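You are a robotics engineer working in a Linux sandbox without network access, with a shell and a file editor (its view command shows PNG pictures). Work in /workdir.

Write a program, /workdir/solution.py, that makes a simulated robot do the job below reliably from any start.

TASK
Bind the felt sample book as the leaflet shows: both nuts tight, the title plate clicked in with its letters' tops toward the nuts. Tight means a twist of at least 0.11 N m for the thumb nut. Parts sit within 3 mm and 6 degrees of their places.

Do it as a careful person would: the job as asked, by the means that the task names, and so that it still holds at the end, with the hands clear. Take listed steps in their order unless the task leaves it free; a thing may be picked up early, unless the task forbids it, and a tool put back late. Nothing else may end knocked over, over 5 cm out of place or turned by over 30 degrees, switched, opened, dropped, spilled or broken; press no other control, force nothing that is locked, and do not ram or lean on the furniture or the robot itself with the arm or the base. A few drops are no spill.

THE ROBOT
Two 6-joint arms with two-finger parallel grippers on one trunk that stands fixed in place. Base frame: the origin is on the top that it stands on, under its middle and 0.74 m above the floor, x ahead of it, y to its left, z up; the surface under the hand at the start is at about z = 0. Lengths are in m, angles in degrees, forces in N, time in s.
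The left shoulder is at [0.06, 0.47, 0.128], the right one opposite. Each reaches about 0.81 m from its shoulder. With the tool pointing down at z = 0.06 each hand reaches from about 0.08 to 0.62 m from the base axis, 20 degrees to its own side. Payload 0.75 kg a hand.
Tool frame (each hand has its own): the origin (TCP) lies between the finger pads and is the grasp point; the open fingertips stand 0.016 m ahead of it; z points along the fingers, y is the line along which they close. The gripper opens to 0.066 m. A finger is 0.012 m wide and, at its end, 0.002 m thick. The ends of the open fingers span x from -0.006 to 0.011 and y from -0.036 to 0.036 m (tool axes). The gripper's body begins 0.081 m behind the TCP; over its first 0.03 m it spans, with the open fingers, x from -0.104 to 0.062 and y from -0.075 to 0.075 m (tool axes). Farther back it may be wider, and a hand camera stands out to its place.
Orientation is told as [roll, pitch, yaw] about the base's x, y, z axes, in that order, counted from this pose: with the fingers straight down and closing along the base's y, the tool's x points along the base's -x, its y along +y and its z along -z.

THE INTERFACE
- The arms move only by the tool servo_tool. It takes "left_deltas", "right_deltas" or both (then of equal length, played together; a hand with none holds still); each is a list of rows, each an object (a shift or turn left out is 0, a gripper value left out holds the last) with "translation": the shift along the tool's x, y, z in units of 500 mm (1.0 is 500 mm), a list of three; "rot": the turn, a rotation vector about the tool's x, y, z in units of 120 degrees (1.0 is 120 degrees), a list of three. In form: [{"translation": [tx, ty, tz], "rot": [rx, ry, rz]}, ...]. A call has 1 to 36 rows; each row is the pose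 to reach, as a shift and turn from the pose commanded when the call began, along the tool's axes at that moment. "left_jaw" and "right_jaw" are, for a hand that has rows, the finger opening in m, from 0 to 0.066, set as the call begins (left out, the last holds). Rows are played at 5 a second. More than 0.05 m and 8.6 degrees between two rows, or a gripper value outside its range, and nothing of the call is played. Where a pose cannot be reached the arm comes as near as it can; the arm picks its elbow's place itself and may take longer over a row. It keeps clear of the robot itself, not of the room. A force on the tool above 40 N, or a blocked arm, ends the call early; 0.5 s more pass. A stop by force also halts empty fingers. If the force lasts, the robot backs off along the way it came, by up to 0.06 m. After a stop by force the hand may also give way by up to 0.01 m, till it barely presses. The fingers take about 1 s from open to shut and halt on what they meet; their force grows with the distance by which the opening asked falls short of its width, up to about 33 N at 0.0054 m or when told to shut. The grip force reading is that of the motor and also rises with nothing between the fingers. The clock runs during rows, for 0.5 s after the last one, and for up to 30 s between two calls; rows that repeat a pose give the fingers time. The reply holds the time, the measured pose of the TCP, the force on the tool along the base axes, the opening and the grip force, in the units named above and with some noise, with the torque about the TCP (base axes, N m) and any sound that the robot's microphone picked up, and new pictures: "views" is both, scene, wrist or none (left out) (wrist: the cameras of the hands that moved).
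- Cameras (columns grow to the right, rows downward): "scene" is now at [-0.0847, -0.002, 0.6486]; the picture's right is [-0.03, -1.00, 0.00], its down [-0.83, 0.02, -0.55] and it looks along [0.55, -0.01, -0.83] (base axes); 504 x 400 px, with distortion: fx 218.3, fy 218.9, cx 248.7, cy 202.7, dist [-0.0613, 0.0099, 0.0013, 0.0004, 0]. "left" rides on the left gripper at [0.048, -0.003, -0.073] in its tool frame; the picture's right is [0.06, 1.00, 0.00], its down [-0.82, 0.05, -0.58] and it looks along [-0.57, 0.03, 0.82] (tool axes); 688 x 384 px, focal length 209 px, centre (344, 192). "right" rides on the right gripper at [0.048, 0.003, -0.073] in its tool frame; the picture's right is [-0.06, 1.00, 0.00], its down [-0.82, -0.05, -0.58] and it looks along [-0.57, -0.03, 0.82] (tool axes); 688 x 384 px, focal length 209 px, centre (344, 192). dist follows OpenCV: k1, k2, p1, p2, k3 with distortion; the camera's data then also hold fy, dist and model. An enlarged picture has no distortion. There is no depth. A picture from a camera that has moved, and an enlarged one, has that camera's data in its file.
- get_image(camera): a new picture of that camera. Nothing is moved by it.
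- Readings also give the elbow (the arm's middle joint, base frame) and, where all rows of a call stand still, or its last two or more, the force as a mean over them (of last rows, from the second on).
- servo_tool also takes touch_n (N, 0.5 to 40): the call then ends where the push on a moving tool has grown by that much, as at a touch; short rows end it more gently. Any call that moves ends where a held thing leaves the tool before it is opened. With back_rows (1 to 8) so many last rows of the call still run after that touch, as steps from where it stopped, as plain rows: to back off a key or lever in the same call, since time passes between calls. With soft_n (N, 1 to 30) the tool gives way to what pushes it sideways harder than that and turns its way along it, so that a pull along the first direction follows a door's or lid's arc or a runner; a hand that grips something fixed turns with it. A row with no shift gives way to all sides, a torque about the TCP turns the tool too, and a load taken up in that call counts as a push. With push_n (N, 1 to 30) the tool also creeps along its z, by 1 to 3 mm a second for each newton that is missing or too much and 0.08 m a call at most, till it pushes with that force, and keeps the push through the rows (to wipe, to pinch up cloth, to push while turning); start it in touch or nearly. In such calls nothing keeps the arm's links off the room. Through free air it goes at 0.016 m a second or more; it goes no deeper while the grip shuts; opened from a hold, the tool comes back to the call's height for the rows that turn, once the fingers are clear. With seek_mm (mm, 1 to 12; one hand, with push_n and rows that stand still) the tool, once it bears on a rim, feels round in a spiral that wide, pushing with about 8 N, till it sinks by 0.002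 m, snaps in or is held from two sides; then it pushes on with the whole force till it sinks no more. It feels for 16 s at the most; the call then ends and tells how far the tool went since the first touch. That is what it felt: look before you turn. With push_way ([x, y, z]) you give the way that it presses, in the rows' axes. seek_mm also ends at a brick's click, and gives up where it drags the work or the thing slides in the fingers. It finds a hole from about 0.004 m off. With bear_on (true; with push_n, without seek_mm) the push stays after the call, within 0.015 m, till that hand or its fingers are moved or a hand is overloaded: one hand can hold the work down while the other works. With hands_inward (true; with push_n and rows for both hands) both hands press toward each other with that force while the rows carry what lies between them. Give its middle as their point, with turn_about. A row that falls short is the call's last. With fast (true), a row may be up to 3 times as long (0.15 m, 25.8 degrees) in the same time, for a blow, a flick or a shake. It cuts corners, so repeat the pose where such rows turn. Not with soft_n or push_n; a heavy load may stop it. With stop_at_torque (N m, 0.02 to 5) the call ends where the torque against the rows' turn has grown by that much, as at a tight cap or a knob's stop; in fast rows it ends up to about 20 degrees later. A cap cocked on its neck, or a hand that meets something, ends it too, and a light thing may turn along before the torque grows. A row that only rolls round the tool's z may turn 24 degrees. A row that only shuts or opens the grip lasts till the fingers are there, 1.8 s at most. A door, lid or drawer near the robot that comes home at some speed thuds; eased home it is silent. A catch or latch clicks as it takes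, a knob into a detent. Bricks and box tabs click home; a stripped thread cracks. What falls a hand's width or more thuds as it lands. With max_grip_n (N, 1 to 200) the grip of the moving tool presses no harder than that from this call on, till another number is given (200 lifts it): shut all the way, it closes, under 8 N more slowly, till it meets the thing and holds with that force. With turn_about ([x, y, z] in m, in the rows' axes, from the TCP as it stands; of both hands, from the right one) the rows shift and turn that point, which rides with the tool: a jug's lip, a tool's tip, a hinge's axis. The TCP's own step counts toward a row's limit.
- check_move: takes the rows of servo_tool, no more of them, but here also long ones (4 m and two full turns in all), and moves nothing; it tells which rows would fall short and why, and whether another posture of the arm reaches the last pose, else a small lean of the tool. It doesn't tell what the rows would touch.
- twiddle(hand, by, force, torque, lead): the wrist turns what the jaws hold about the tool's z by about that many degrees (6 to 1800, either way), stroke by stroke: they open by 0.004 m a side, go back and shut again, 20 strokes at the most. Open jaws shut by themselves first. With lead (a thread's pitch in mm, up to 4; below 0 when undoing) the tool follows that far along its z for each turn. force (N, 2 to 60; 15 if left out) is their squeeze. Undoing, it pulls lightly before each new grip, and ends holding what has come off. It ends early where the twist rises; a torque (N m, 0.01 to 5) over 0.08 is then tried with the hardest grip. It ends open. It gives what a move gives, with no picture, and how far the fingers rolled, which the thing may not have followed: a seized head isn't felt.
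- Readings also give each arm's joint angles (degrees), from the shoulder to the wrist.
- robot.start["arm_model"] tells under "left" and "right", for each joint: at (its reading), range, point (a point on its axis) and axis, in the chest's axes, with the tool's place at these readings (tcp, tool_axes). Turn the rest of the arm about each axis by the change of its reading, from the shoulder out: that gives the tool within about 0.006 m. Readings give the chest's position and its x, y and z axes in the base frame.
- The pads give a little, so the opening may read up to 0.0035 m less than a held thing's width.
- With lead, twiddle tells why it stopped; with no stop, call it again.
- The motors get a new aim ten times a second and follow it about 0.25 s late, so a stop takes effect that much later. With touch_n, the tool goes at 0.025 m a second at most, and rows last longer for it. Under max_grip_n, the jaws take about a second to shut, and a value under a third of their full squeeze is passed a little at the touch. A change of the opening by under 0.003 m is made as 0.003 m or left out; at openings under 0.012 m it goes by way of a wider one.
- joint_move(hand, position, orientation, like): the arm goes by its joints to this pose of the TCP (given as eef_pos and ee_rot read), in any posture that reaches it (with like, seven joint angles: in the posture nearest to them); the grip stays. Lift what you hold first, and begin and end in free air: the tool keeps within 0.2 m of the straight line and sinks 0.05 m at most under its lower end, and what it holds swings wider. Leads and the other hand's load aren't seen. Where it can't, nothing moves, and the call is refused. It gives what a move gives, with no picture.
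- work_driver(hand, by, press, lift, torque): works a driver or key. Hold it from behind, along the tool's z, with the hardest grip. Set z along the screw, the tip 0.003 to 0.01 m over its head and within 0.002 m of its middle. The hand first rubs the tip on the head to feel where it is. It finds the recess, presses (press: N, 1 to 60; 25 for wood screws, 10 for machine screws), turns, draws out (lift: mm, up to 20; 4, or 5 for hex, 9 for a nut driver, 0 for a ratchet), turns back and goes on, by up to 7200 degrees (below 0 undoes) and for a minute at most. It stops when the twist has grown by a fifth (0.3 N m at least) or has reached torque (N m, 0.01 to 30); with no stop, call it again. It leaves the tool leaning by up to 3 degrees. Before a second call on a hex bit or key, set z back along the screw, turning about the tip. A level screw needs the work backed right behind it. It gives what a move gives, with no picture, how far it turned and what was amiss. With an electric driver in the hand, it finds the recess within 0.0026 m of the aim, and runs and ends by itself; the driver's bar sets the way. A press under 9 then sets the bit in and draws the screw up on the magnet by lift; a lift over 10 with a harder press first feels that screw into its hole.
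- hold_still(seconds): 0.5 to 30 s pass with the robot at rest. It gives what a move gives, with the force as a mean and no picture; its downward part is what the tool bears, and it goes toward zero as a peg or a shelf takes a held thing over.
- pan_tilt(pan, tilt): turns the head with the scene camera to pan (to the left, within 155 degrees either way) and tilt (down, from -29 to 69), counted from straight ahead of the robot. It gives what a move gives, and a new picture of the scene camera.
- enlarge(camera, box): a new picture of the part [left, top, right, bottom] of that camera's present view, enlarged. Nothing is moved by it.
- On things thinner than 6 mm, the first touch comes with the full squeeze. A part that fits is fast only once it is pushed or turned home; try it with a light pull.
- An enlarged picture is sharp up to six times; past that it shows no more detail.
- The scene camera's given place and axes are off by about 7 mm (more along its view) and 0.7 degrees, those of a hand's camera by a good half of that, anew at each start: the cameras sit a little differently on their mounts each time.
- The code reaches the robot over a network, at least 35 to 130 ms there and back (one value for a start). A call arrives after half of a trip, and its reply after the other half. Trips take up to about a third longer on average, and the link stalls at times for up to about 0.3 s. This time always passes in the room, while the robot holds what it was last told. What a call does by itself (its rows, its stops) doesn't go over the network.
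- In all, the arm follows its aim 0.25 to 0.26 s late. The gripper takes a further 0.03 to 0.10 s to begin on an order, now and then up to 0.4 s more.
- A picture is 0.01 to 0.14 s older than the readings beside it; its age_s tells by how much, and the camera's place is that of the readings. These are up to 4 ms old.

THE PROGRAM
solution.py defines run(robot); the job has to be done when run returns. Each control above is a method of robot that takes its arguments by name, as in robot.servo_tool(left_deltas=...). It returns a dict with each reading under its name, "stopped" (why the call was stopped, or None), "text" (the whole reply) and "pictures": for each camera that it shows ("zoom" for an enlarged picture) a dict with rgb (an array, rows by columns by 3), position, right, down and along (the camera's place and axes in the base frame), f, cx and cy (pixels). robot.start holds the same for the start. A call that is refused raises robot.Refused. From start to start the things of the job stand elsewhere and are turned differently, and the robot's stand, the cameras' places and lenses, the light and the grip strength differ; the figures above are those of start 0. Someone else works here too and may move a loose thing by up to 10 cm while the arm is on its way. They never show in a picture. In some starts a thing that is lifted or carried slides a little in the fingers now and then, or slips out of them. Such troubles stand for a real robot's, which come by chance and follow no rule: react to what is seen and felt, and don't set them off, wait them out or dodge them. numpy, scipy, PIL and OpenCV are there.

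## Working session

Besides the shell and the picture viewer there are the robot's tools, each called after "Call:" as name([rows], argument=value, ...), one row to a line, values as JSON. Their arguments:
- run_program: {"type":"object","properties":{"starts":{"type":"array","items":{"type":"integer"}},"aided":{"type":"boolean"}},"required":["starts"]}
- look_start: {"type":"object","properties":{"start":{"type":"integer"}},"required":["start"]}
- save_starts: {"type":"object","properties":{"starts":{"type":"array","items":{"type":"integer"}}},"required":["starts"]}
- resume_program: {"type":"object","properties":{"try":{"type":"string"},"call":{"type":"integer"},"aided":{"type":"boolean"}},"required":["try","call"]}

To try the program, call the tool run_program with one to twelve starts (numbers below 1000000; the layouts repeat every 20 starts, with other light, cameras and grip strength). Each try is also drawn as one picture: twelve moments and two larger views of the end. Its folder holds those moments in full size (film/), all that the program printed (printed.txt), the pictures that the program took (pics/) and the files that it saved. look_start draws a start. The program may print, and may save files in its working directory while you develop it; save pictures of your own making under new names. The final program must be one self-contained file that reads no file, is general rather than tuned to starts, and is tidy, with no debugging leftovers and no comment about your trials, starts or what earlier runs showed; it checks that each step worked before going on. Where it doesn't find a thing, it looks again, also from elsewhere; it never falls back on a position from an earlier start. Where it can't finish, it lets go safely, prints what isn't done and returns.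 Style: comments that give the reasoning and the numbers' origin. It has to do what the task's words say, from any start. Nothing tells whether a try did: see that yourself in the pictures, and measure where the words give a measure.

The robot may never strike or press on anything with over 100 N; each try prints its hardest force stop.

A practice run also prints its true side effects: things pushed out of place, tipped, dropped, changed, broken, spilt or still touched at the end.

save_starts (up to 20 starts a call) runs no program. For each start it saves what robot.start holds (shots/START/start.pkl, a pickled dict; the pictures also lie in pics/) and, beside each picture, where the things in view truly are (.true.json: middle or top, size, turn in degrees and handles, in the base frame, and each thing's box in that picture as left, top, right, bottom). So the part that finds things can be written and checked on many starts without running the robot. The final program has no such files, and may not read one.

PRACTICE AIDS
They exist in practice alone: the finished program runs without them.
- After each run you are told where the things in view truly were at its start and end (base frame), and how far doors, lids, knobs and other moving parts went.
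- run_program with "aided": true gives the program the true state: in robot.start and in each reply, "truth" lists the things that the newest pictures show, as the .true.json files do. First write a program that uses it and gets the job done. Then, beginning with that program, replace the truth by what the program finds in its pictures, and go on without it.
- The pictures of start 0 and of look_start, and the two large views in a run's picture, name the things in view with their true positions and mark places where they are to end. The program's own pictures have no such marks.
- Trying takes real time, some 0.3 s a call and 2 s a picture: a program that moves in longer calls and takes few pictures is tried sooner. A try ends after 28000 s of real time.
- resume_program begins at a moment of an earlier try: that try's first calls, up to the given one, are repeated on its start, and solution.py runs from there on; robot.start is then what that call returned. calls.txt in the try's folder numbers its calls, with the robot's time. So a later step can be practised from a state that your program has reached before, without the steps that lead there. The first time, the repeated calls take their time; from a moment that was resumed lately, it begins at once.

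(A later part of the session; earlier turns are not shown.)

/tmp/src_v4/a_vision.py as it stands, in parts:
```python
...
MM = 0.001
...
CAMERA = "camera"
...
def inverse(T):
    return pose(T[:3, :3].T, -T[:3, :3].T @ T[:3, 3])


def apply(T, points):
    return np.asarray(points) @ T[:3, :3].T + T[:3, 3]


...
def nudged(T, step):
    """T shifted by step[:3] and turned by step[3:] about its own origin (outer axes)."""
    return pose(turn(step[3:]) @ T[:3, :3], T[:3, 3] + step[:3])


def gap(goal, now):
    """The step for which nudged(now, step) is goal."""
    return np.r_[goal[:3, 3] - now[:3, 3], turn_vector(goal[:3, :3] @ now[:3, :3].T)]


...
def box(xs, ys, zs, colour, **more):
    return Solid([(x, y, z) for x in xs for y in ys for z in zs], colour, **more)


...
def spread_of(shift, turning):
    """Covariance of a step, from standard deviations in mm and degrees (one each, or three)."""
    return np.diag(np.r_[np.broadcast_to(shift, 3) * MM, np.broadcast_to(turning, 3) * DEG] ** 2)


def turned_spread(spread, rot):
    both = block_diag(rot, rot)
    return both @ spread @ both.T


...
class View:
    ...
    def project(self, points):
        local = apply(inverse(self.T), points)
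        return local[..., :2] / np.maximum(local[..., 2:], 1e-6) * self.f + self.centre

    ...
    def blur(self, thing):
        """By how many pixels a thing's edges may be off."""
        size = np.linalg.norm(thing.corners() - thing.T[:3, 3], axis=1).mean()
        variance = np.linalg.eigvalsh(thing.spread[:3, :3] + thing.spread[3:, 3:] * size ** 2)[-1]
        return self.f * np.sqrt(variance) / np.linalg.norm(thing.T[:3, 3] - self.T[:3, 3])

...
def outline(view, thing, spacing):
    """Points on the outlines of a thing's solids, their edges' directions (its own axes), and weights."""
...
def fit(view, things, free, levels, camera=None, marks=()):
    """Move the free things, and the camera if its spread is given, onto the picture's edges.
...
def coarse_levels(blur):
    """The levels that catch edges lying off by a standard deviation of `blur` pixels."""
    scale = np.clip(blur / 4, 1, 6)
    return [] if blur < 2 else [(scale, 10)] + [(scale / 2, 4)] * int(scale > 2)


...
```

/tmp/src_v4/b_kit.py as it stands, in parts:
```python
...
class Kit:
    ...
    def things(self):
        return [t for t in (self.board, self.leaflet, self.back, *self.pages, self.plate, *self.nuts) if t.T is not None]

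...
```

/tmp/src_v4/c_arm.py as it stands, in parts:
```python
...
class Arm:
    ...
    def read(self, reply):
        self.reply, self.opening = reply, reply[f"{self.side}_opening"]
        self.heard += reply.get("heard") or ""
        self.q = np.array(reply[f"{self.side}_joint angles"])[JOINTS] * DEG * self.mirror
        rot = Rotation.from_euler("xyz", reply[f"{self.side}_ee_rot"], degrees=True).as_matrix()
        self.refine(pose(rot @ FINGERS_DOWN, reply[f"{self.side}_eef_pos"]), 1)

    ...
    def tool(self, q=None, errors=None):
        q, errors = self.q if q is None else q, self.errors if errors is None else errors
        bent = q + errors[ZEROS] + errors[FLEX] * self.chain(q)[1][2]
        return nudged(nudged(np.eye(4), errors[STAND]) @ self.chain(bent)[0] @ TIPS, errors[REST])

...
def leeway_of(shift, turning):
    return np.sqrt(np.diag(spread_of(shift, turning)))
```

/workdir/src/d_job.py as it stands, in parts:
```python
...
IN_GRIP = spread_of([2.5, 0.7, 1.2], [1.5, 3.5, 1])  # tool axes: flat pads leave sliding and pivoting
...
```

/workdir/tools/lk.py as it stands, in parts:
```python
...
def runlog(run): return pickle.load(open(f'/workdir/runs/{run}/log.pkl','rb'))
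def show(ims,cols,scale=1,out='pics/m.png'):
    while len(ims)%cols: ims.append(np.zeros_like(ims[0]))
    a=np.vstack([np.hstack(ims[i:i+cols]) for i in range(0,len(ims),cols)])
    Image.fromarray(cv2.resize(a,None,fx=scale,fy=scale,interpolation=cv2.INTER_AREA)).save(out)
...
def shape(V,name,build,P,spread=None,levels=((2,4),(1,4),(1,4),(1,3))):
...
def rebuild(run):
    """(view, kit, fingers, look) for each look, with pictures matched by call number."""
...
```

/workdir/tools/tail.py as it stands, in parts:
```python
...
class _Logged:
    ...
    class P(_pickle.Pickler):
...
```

View /workdir/pics/m.png

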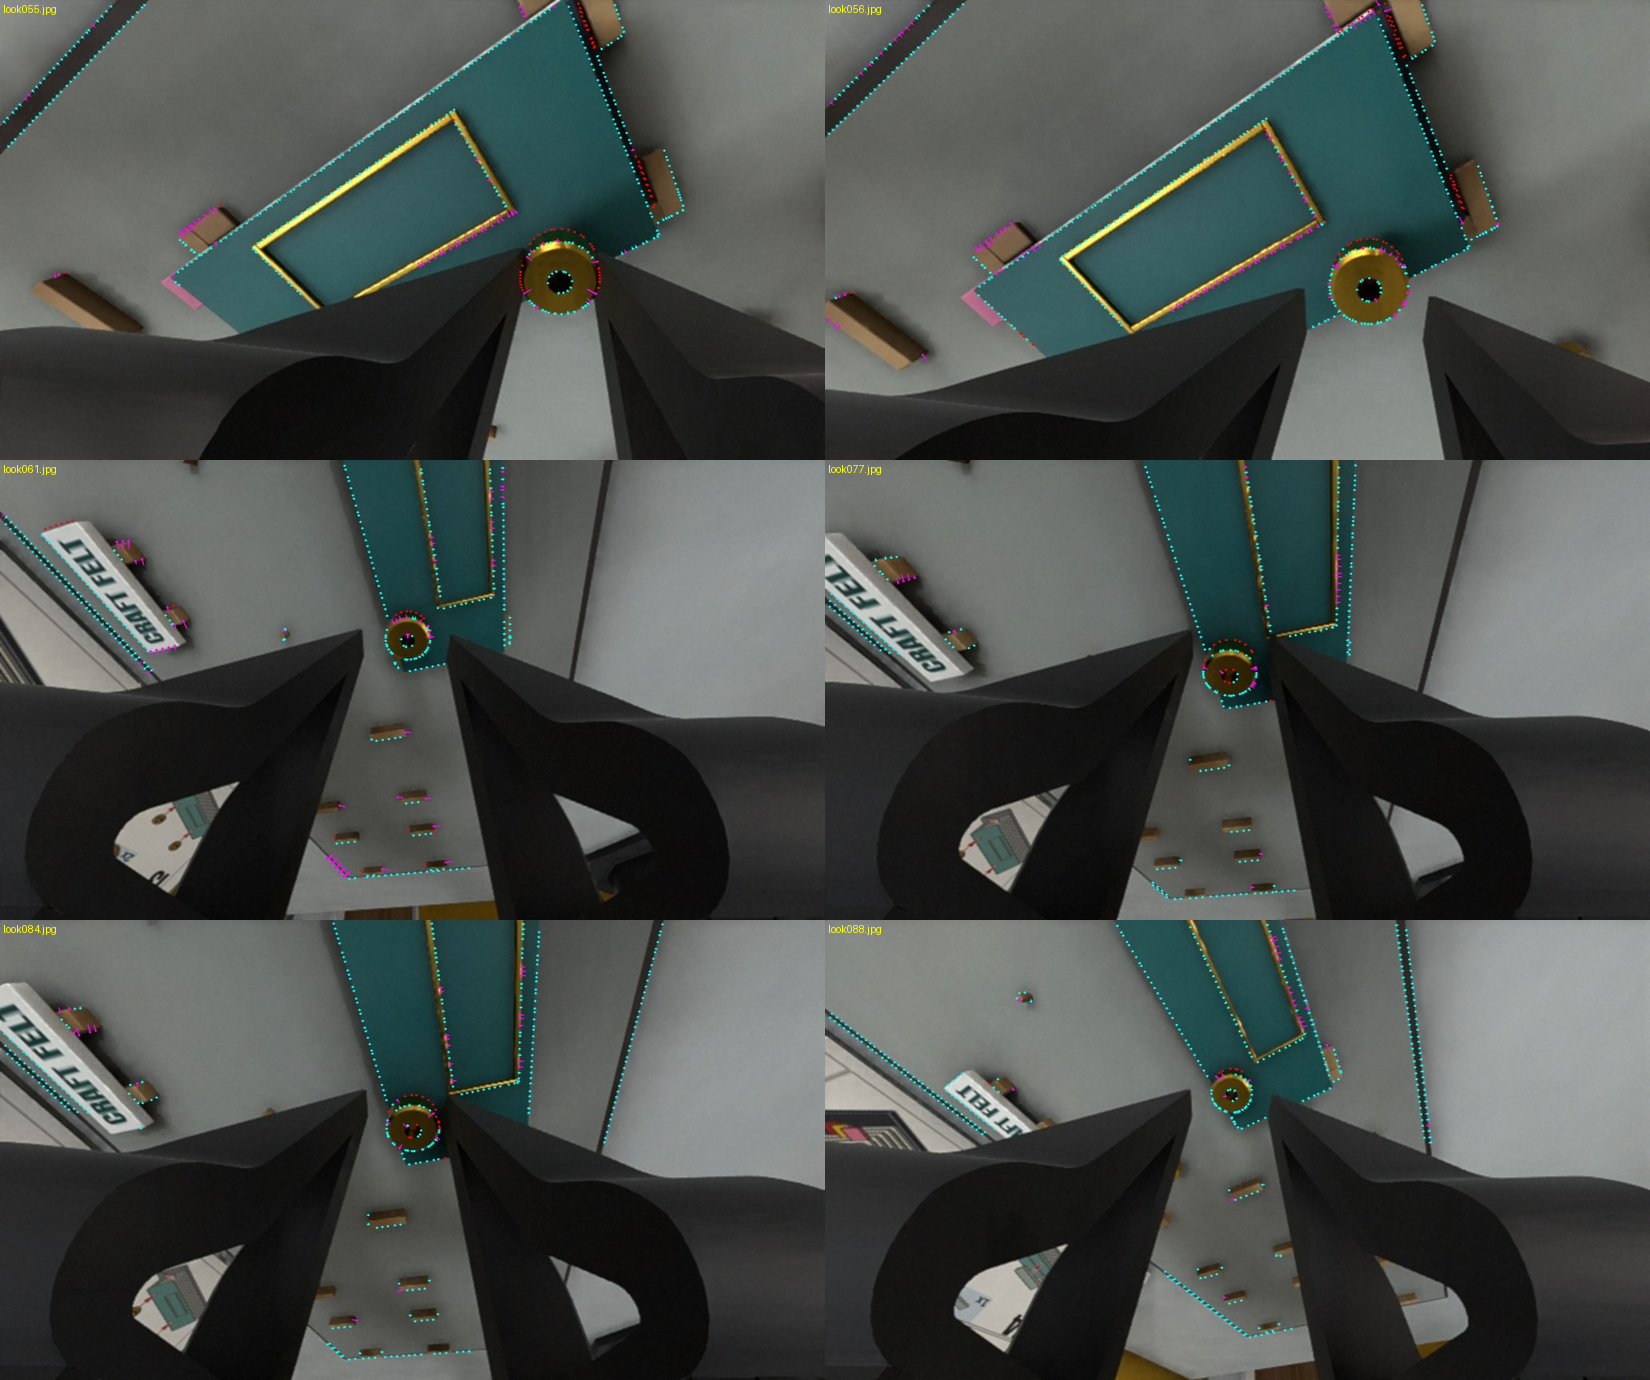

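```bash
cd /workdir && cat > /tmp/q.py <<'E'
exec(open('/workdir/tools/lk.py').read())
np.set_printoptions(suppress=True,precision=2,linewidth=200)
L=runlog('036_start27')
for i,l in enumerate(L['looks']):
    if i<54: continue
    B=inverse(l['things']['back cover'])
    print(i,l['side'][0],[((B@T)[:3,3]/MM-[0,0,42]) for T in l['nuts'] if T is not None], 'cov',(B@l['things']['front cover'])[:3,3]/MM, 'back',(inverse(l['things']['board'])@l['things']['back cover'])[:3,3]/MM, 'tool z',(B@l['tool'])[2,3]/MM-42)
E
python /tmp/q.py | awk 'NR<12 || NR%3==0' | cut -c1-200
```

```text
54 l [array([ 7.14, 26.39,  8.03])] cov [ 0.1  -0.31 29.52] back [-41.06   0.04  12.22] tool z 13.067003221785555
55 l [array([-0.78, 40.31, -3.12])] cov [ 0.19 -0.22 29.29] back [-40.27  -0.46  12.17] tool z 1.1685997352008854
56 l [array([-0.29, 39.93, -3.31])] cov [ 0.26 -0.33 29.26] back [-40.37  -0.57  12.13] tool z 19.673551570085017
57 l [array([-0.04, 40.  , -2.81])] cov [ 0.21 -0.14 29.74] back [-40.62  -1.12  12.13] tool z 20.713466853632575
58 l [array([-0.23, 39.77, -2.94])] cov [ 0.54 -0.61 29.64] back [-41.05  -0.61  12.13] tool z 21.058997761347406
59 l [array([ 0.11, 40.12, -3.33])] cov [ 0.35 -0.43 29.63] back [-40.87  -0.53  12.11] tool z 21.372213954047062
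60 l [array([ 0.62, 40.01, -3.45])] cov [ 0.6  -0.4  29.47] back [-40.93  -0.7   11.98] tool z 21.518986874448707
61 l [array([-0.07, 39.97, -2.32])] cov [ 0.47 -0.05 29.79] back [-40.5   -1.51  11.97] tool z 21.747636391714074
62 l [array([-0.14, 39.98, -3.33])] cov [ 0.16 -0.09 29.75] back [-41.58  -1.89  11.96] tool z 1.5446664691808536
63 l [array([ 0.15, 39.96, -3.49])] cov [ 0.45 -0.02 29.67] back [-41.14  -1.85  11.94] tool z 1.6605933018011498
64 l [array([ 0.01, 39.97, -3.4 ])] cov [ 0.35  0.06 29.79] back [-40.94  -1.95  11.93] tool z 2.3561979810632394
65 l [array([ 0.07, 39.91, -3.62])] cov [ 0.39 -0.02 29.84] back [-40.84  -1.94  11.92] tool z 2.364008650587799
68 l [array([-0.04, 39.96, -5.32])] cov [ 0.18  0.07 30.16] back [-40.73  -1.87  11.94] tool z -1.2719832748958382
71 l [array([-0.1 , 39.97, -6.1 ])] cov [ 0.27  0.07 30.12] back [-40.54  -1.86  11.98] tool z -2.642708768295506
74 l [array([ 0.03, 39.96, -6.93])] cov [ 0.56 -0.07 30.19] back [-40.17  -1.98  12.02] tool z -3.0296666494136133
77 l [array([-0.19, 40.  , -7.56])] cov [ 0.23 -0.11 29.95] back [-40.41  -1.81  12.02] tool z -5.2039615740940235
80 l [array([-0.16, 40.1 , -7.13])] cov [ 0.2   0.11 29.93] back [-40.61  -1.55  12.  ] tool z -5.745652115793909
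83 l [array([-0.24, 40.05, -7.21])] cov [ 0.18  0.   29.89] back [-40.63  -0.81  11.98] tool z -3.0387046653677316
86 l [array([-0.05, 39.93, -6.85])] cov [ 0.38 -0.05 30.1 ] back [-40.46  -0.58  11.99] tool z -1.855086458559981
89 r [array([ 0.26, 39.97, -7.48])] cov [ 0.15 -0.1  29.82] back [-40.52  -0.65  12.  ] tool z 80.21209584916339
92 l [array([ 0.  , 40.  , -6.94]), array([  4.52, -50.68,   3.98])] cov [ 0.15  0.08 29.82] back [-41.06  -0.68  11.97] tool z 10.333417173695139
95 r [array([ 0.06, 39.97, -7.86]), array([  0.03, -39.91,  -4.05])] cov [-0.08 -0.22 29.89] back [-41.9    0.29  11.95] tool z 19.412547104323913
98 r [array([-0.24, 39.95, -8.04]), array([ -0.23, -39.58,  -4.23])] cov [ 0.4  -0.33 30.11] back [-42.42   0.46  11.99] tool z 20.86867561349395
101 r [array([ 0.14, 40.02, -7.95]), array([  0.02, -40.  ,  -5.43])] cov [ 0.06 -0.21 29.73] back [-41.77  -1.14  11.98] tool z -2.1409072464073944
104 r [array([ 0.1 , 39.99, -8.11]), array([  0.01, -39.96,  -7.6 ])] cov [ 0.07 -0.19 29.66] back [-41.79  -0.83  11.97] tool z -1.6435296477142884
107 r [array([ 0.11, 39.98, -7.92]), array([  0.02, -39.95,  -9.46])] cov [-0.07 -0.12 29.73] back [-41.71  -0.46  11.94] tool z -4.432360239091359
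110 r [array([ 0.  , 40.  , -6.94]), array([  0.01, -40.01,  -8.66])] cov [ 0.32 -0.02 30.11] back [-41.71  -0.81  12.  ] tool z -7.871581603634361
113 r [array([-0.02, 40.  , -6.94]), array([ -0.22, -39.97,  -7.96])] cov [ 0.48  0.05 29.46] back [-40.84   0.07  11.92] tool z 24.193032061485994
```

View /workdir/runs/036_start27/film.png

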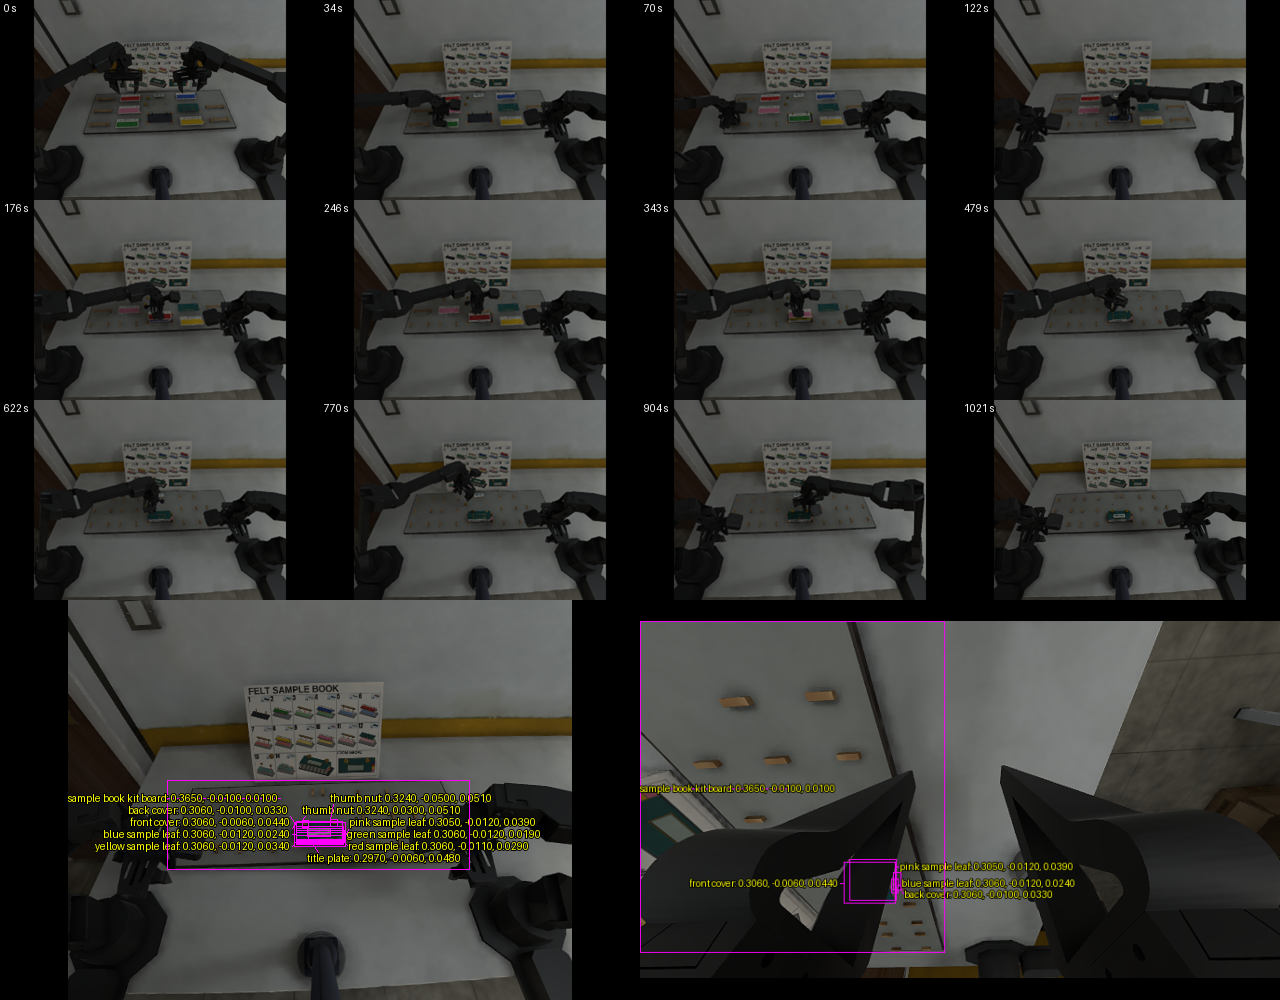

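```bash
cd /workdir && cat > /tmp/p4.py <<'E'
exec(open('/workdir/tools/lk.py').read())
np.set_printoptions(suppress=True,precision=2,linewidth=200)
V=[];H=[]
for run in ('036_start27','036_start28','036_start32'):
    get,L=rebuild(run); n=len(L['looks'])
    t=open(f'runs/{run}/printed.txt').read().split('== title plate')[1]
    ids=[int(x) for x in __import__('re').findall(r'look (\d+)',t)]
    print(run,ids,[L['looks'][i]['held'] for i in ids])
    for i in ids: (H if L['looks'][i]['held'] else V).append(get(i))
def build(P): return [box((-P['w'],P['w']),(-P['l'],P['l']),(0,P['h']),(135,135,132))]
ims=shape(V,'title plate',build,dict(w=10,l=30,h=5.7),spread=spread_of([1,1,0.2],[0.3,0.3,1]))
ims+=shape(H,'title plate',build,dict(w=10,l=30,h=5.7),spread=spread_of([1,1,0.2],[0.3,0.3,1]))
out=[]
for (v,kit,fg,l),im in zip(V+H,ims):
    n=kit.plate; at=n.T[:3,3]; c=v.project(at); h=v.f*0.04/apply(inverse(v.T),at)[2]
    M=np.array([[h/200,0,c[0]-h],[0,h/200,c[1]-h*0.6]])
    im=cv2.warpAffine(np.clip(v.rgb*1.4,0,255).astype('u1'),M,(400,240),flags=cv2.INTER_CUBIC|cv2.WARP_INVERSE_MAP)
    for p in v.project(apply(n.T,outline(v,n,5)[0])): cv2.circle(im,tuple(((p-c+[h,0.6*h])*200/h).round().astype(int)),1,(255,0,0),-1)
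    out.append(im)
show(out[:4]+out[len(V):][:8],4,1)
E
python /tmp/p4.py
```

```text
036_start27 [109, 110, 111, 112, 113, 114] [None, None, 'title plate', 'title plate', None, None]
036_start28 [112, 113, 114, 115, 116, 117] [None, None, 'title plate', 'title plate', None, None]
036_start32 [94, 95, 96, 97, 98, 99, 100, 101, 102, 103, 104, 105, 106, 107] [None, None, 'title plate', 'title plate', None, None, None, None, None, None, 'title plate', 'title plate', None, None]Traceback (most recent call last):
  File "/tmp/p4.py", line 11, in <module>
    ims=shape(V,'title plate',build,dict(w=10,l=30,h=5.7),spread=spread_of([1,1,0.2],[0.3,0.3,1]))
  File "<string>", line 26, in shape
KeyError: 'title plate'
```

View /workdir/pics/m.png

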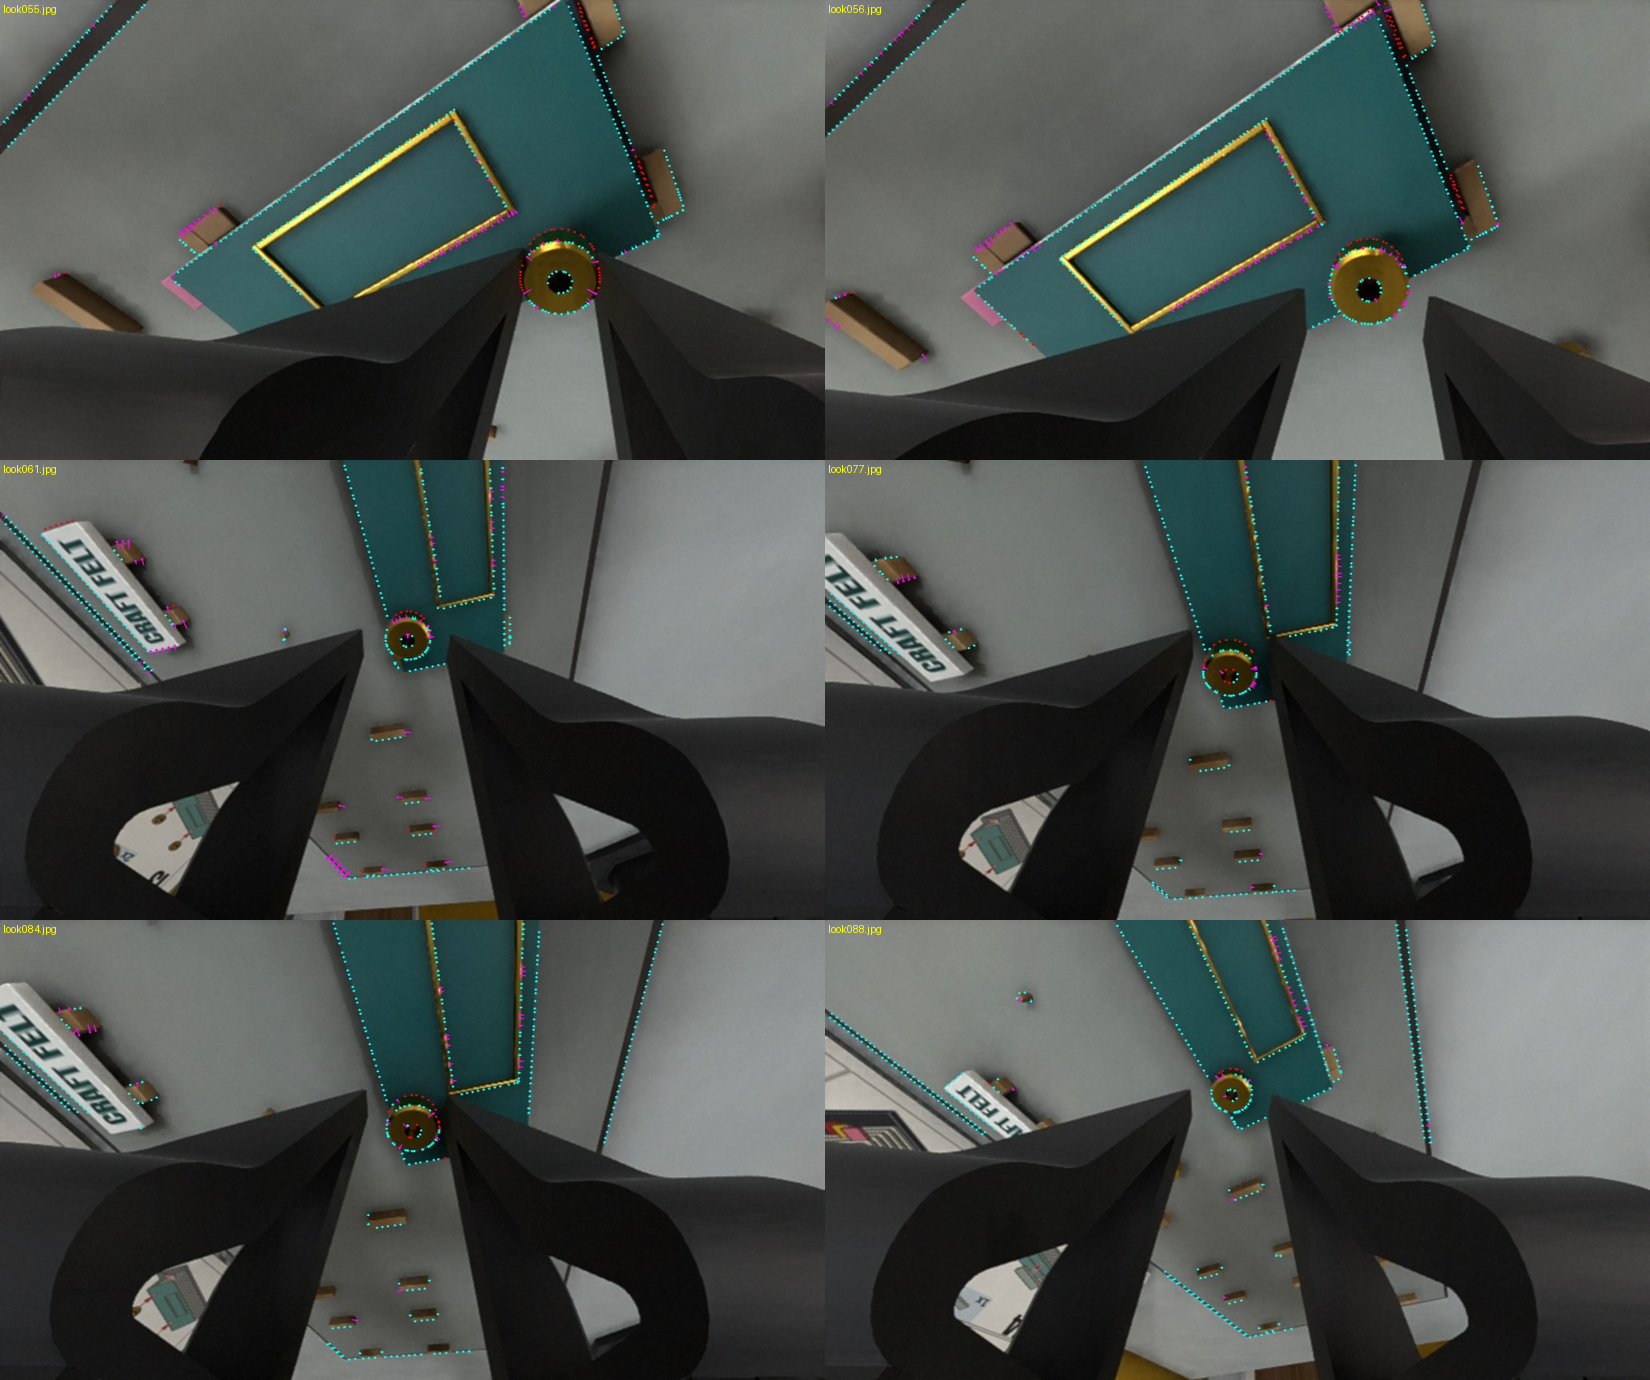

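```bash
cd /workdir && sed -i "s/    for i in ids: (H if/    for i in [i for i in ids if 'title plate' in L['looks'][i]['things']]: (H if/" /tmp/p4.py && python /tmp/p4.py | tail -2; grep -A22 "== title plate" runs/036_start28/printed.txt | cut -c1-150
```

```text
title plate {'w': 10.26, 'l': 30.59, 'h': 4.85} [0.05 0.11 0.17] rms 0.21126957339690866
title plate {'w': 10.09, 'l': 30.37, 'h': 5.22} [0.04 0.2  0.24] rms 0.18005479841451139
== title plate
  look 112 call 905 right blur 2.8 met 0.95 of 296 back cover:0/0 thumb nut:0/0 thumb nut:0/0
  ink 0.40921304 1.1983316
  look 113 call 907 right blur 0.9 met 0.92 of 263 back cover:23/23 thumb nut:0/0 thumb nut:0/0
  shut 0.0187 [   0.25    2.74    6.1  1000.  ]
  look 114 call 916 right blur 1.5 met 0.92 of 502 back cover:0/0 title plate:62/71 thumb nut:92/121 thumb nut:0/0
   back moved [ 0.52  0.3  -0.03  0.02 -0.01 -0.53] grip [ 0.14  0.19 -2.97 -0.29  1.85  0.37]
   beside [-1.68 -2.59 19.1  -2.28  0.46  0.2 ] [-0.5, -0.8, -2.6]
   aligned [ 0.01  0.38  2.21 -0.05 -0.22  0.19] [1.3, 0.2, 0.5]
   engaged [-0.66 -0.28  2.21 -0.18  0.12 -0.14] [-3.0, -3.4, -0.5]
   engaged [-0.23  0.45  1.72 -0.15  0.01 -0.34] [-2.1, -4.0, 5.3]
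   engaged [-0.13  0.41  1.74 -0.28 -0.26 -0.17] [-0.9, -2.5, 3.4]
  look 115 call 922 right blur 0.9 met 0.81 of 517 back cover:0/0 title plate:42/66 thumb nut:95/129 thumb nut:0/0
   back moved [ 0.17  0.69 -0.03  0.08  0.    0.11] grip [ 0.16 -0.08 -1.36 -0.03  1.21 -0.19]
   seen [ 0.61 -1.08  3.24 -1.55 -0.44 -0.19] [-0.9, -2.5, 3.4]
  look 116 call 925 right blur 0.6 met 0.86 of 493 back cover:0/0 thumb nut:67/75 thumb nut:6/10
  lies False 0.91 [-0.05 -0.01  0.02 -0.   -0.02 -0.08]
  press 6 [-0.45  0.66  0.24  0.38 -0.14 -0.29] [0.6, 1.8, 13.4] None
  press 10 [-0.46  0.46 -0.26  0.37 -0.14 -0.29] [2.4, 4.7, 18.2] None
  press 14 [-0.7   0.46 -1.16  0.39 -0.03 -0.26] [2.2, 2.2, 24.9] snap
  look 117 call 935 right blur 1.5 met 0.87 of 646 back cover:0/1 thumb nut:84/99 thumb nut:41/51
  lies True 0.86 [ 0.17  0.53  0.56  0.02  0.06 -0.02]
CHECKPOINT 935 title plate
```

View /workdir/pics/m.png

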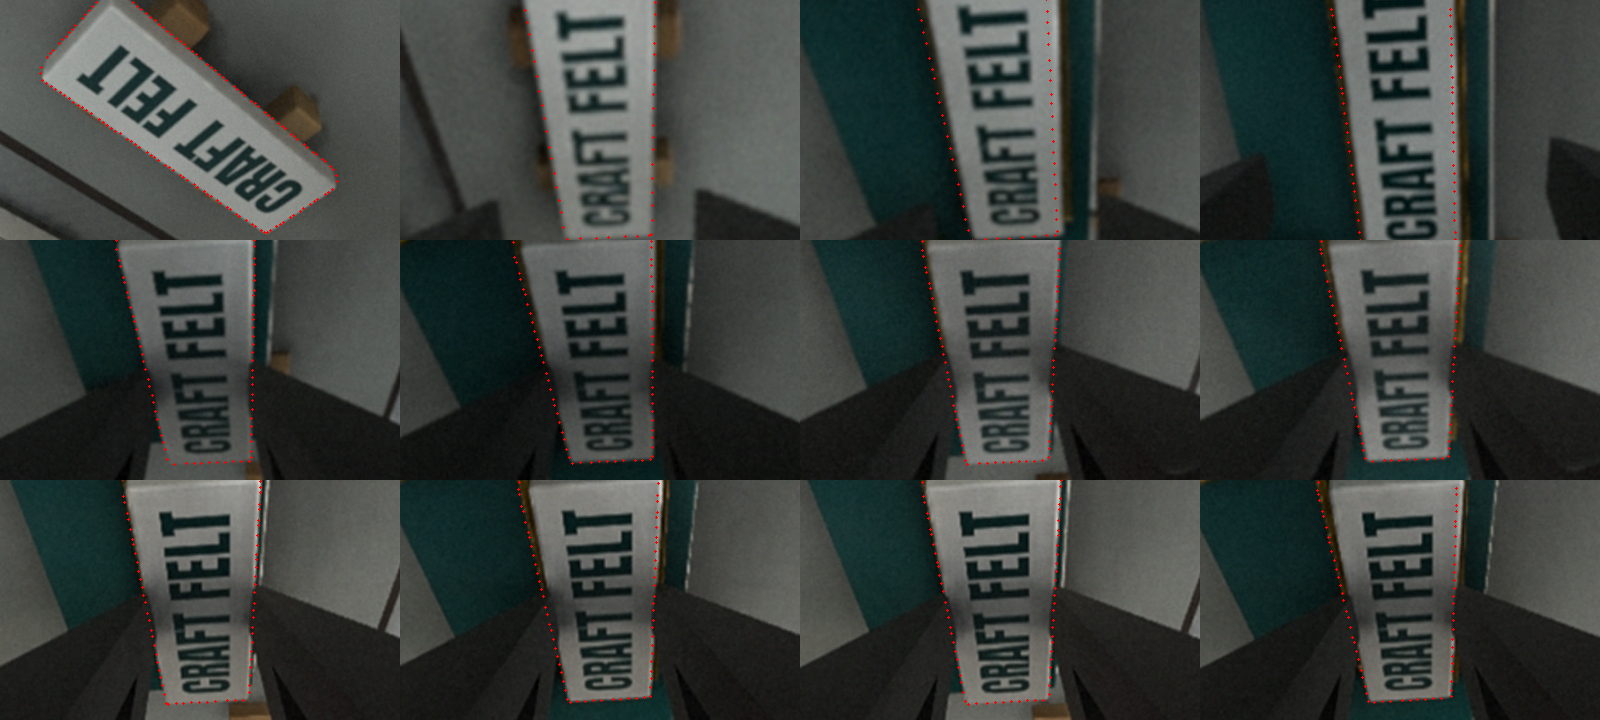

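```bash
cd /workdir && cat > /tmp/p5.py <<'E'
exec(open('/workdir/tools/lk.py').read())
import re
np.set_printoptions(suppress=True,precision=2,linewidth=200)
for run in ('036_start27','036_start28','036_start32','035_start28','035_start23'):
    try: t=open(f'runs/{run}/printed.txt').read().split('== title plate')[1]
    except IndexError: continue
    get,L=rebuild(run)
    for i,g in re.findall(r'shut.*\n +look (\d+).*\n.*grip \[(.*)\]',t):
        i=int(i); g=np.array(g.split(),float)*leeway_of(1,1); out=[]
        for w,l_,h in ((10,30,5.7),(10.3,30.5,5.7),(10.3,30.5,5.2),(10.4,30.5,6)):
            v,kit,fg,l=get(i); p=kit.plate; tool=l['tool']
            grip0=nudged(inverse(tool)@p.T,g); p.T=tool@grip0; p.rides=CAMERA
            p.solids=[box((-w,w),(-l_,l_),(0,h),(135,135,132))]; p.spread=turned_spread(IN_GRIP,tool[:3,:3]); things=kit.things()+[fg]
            fit(v,things,[p],coarse_levels(v.blur(p))); E,_=fit(v,things,[p],[(1,4),(1,2)])
            out.append((gap(inverse(tool)@p.T,grip0)/leeway_of(1,1))[[0,1,2,4]].round(1).tolist()+[round(E.met.mean(),2).item()])
        print(run,i,*out)
E
python /tmp/p5.py
```

```text
036_start27 111 [-1.4, -0.2, 2.3, -1.3, 0.85] [-2.4, -0.2, 4.5, -1.9, 0.88] [-2.3, -0.2, 3.9, -2.1, 0.88] [-0.8, 0.5, 0.7, 1.2, 0.58]
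036_start28 114 [-0.0, -0.2, 2.7, -1.7, 0.85] [-1.1, -0.2, 4.9, -2.2, 0.95] [-1.0, -0.2, 4.4, -2.5, 0.95] [-1.3, -0.1, 5.7, -2.4, 0.92]
036_start32 96 [-0.4, 0.4, 1.1, -1.1, 0.76] [-1.4, 0.4, 3.2, -1.6, 0.77] [-1.4, 0.4, 2.7, -1.9, 0.79] [-1.6, 0.4, 4.1, -1.9, 0.78]
036_start32 104 [-0.5, -0.1, 0.8, -1.0, 0.94] [-1.5, -0.2, 3.0, -1.5, 0.94] [-1.5, -0.2, 2.4, -1.8, 0.95] [-1.8, -0.2, 3.9, -1.8, 0.94]
035_start28 111 [-0.4, -0.8, 0.6, -0.4, 0.68] [-0.3, -0.3, -0.1, 1.1, 0.61] [-1.2, -0.7, 1.8, -0.9, 0.78] [0.3, -0.1, -1.2, 2.2, 0.78]
035_start28 124 [0.1, -0.2, 0.7, -0.7, 0.88] [-0.9, -0.2, 3.0, -1.3, 0.92] [-0.9, -0.2, 2.4, -1.6, 0.9] [-1.1, -0.2, 3.8, -1.5, 0.97]
035_start28 139 [-0.1, -0.4, 0.8, -1.3, 0.9] [-1.0, -0.4, 2.9, -1.7, 0.97] [-1.0, -0.4, 2.3, -2.0, 0.94] [-1.3, -0.4, 3.8, -1.9, 0.97]
035_start28 147 [1.0, -0.3, -1.7, 0.8, 0.72] [0.1, -0.3, 0.3, 0.4, 0.84] [0.2, -0.3, -0.4, 0.2, 0.86] [-0.1, -0.2, 1.0, 0.3, 0.84]
035_start28 160 [0.3, -0.1, -0.6, 0.8, 0.63] [-0.1, -0.4, -0.2, 1.5, 0.58] [-0.0, -0.5, -0.7, 1.2, 0.53] [0.1, 0.1, -0.3, 2.1, 0.71]
035_start28 166 [0.4, 0.3, -0.1, -2.0, 0.73] [0.1, 0.5, 0.0, -1.0, 0.73] [0.1, 0.6, -0.4, -1.3, 0.74] [0.1, 0.6, 0.4, -0.9, 0.73]
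035_start23 103 [-0.3, 0.9, 1.2, -0.4, 0.97] [-0.8, 1.1, 2.1, -0.1, 0.97] [-1.1, 1.0, 2.4, -0.9, 1.0] [-0.3, 1.4, 1.1, 0.9, 0.73]
```

```bash
cd /workdir && sed -i 's/p.T,g); p.T/p.T,-g); p.T/; s/(10.4,30.5,6)/(10.2,30.5,5)/' /tmp/p5.py && python /tmp/p5.py
```

```text
036_start27 111 [1.4, 0.2, -2.4, 1.4, 0.88] [0.4, 0.1, -0.2, 0.8, 0.88] [0.4, 0.1, -0.8, 0.5, 0.88] [0.7, 0.1, -1.7, 0.9, 0.89]
036_start28 114 [0.2, 0.2, -3.0, 1.9, 0.86] [-0.8, 0.1, -0.9, 1.4, 0.94] [-0.8, 0.1, -1.4, 1.1, 0.92] [-0.5, 0.2, -2.3, 1.4, 0.92]
036_start32 96 [0.3, -0.4, -1.0, 1.1, 0.75] [-0.7, -0.4, 1.2, 0.5, 0.77] [-0.7, -0.4, 0.6, 0.2, 0.79] [-0.4, -0.4, -0.2, 0.6, 0.84]
036_start32 104 [0.5, 0.1, -0.8, 1.0, 0.94] [-0.6, 0.1, 1.4, 0.4, 0.94] [-0.5, 0.1, 0.9, 0.1, 0.95] [-0.2, 0.1, -0.0, 0.5, 0.95]
035_start28 111 [0.7, 0.9, -1.5, 1.0, 0.61] [-0.0, 0.9, 0.1, 0.8, 0.71] [-0.0, 0.9, -0.4, 0.6, 0.67] [0.2, 0.9, -1.2, 0.9, 0.68]
035_start28 124 [0.1, 0.2, -1.3, 1.1, 0.85] [-0.9, 0.2, 0.9, 0.5, 0.97] [-0.8, 0.2, 0.3, 0.3, 0.95] [-0.6, 0.2, -0.5, 0.6, 0.9]
035_start28 139 [0.1, 0.5, -0.9, 1.4, 0.88] [-0.9, 0.5, 1.3, 0.8, 0.97] [-0.8, 0.5, 0.6, 0.6, 0.94] [-0.6, 0.5, -0.2, 0.9, 0.92]
035_start28 147 [0.3, 0.7, -1.6, 1.4, 0.68] [0.1, 0.9, -1.5, 2.3, 0.82] [0.1, 0.8, -2.0, 2.0, 0.85] [0.2, 0.9, -2.5, 2.1, 0.8]
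035_start28 160 [-0.2, 0.8, 0.3, -0.7, 0.55] [-0.2, 1.2, 0.1, 0.5, 0.6] [-0.3, 1.5, -0.2, -0.1, 0.65] [-0.5, 1.0, 0.0, -0.5, 0.49]
035_start28 166 [-0.2, -0.1, -0.3, 2.4, 0.65] [-0.5, -0.3, -0.0, 3.3, 0.68] [-0.6, -0.3, -0.2, 2.7, 0.67] [-0.7, -0.2, -0.2, 2.4, 0.71]
035_start23 103 [0.3, -1.0, -1.3, 0.4, 0.97] [-0.6, -1.0, 1.0, -0.0, 0.95] [-0.6, -1.0, 0.4, -0.4, 0.97] [-0.3, -1.0, -0.6, -0.1, 0.97]
```

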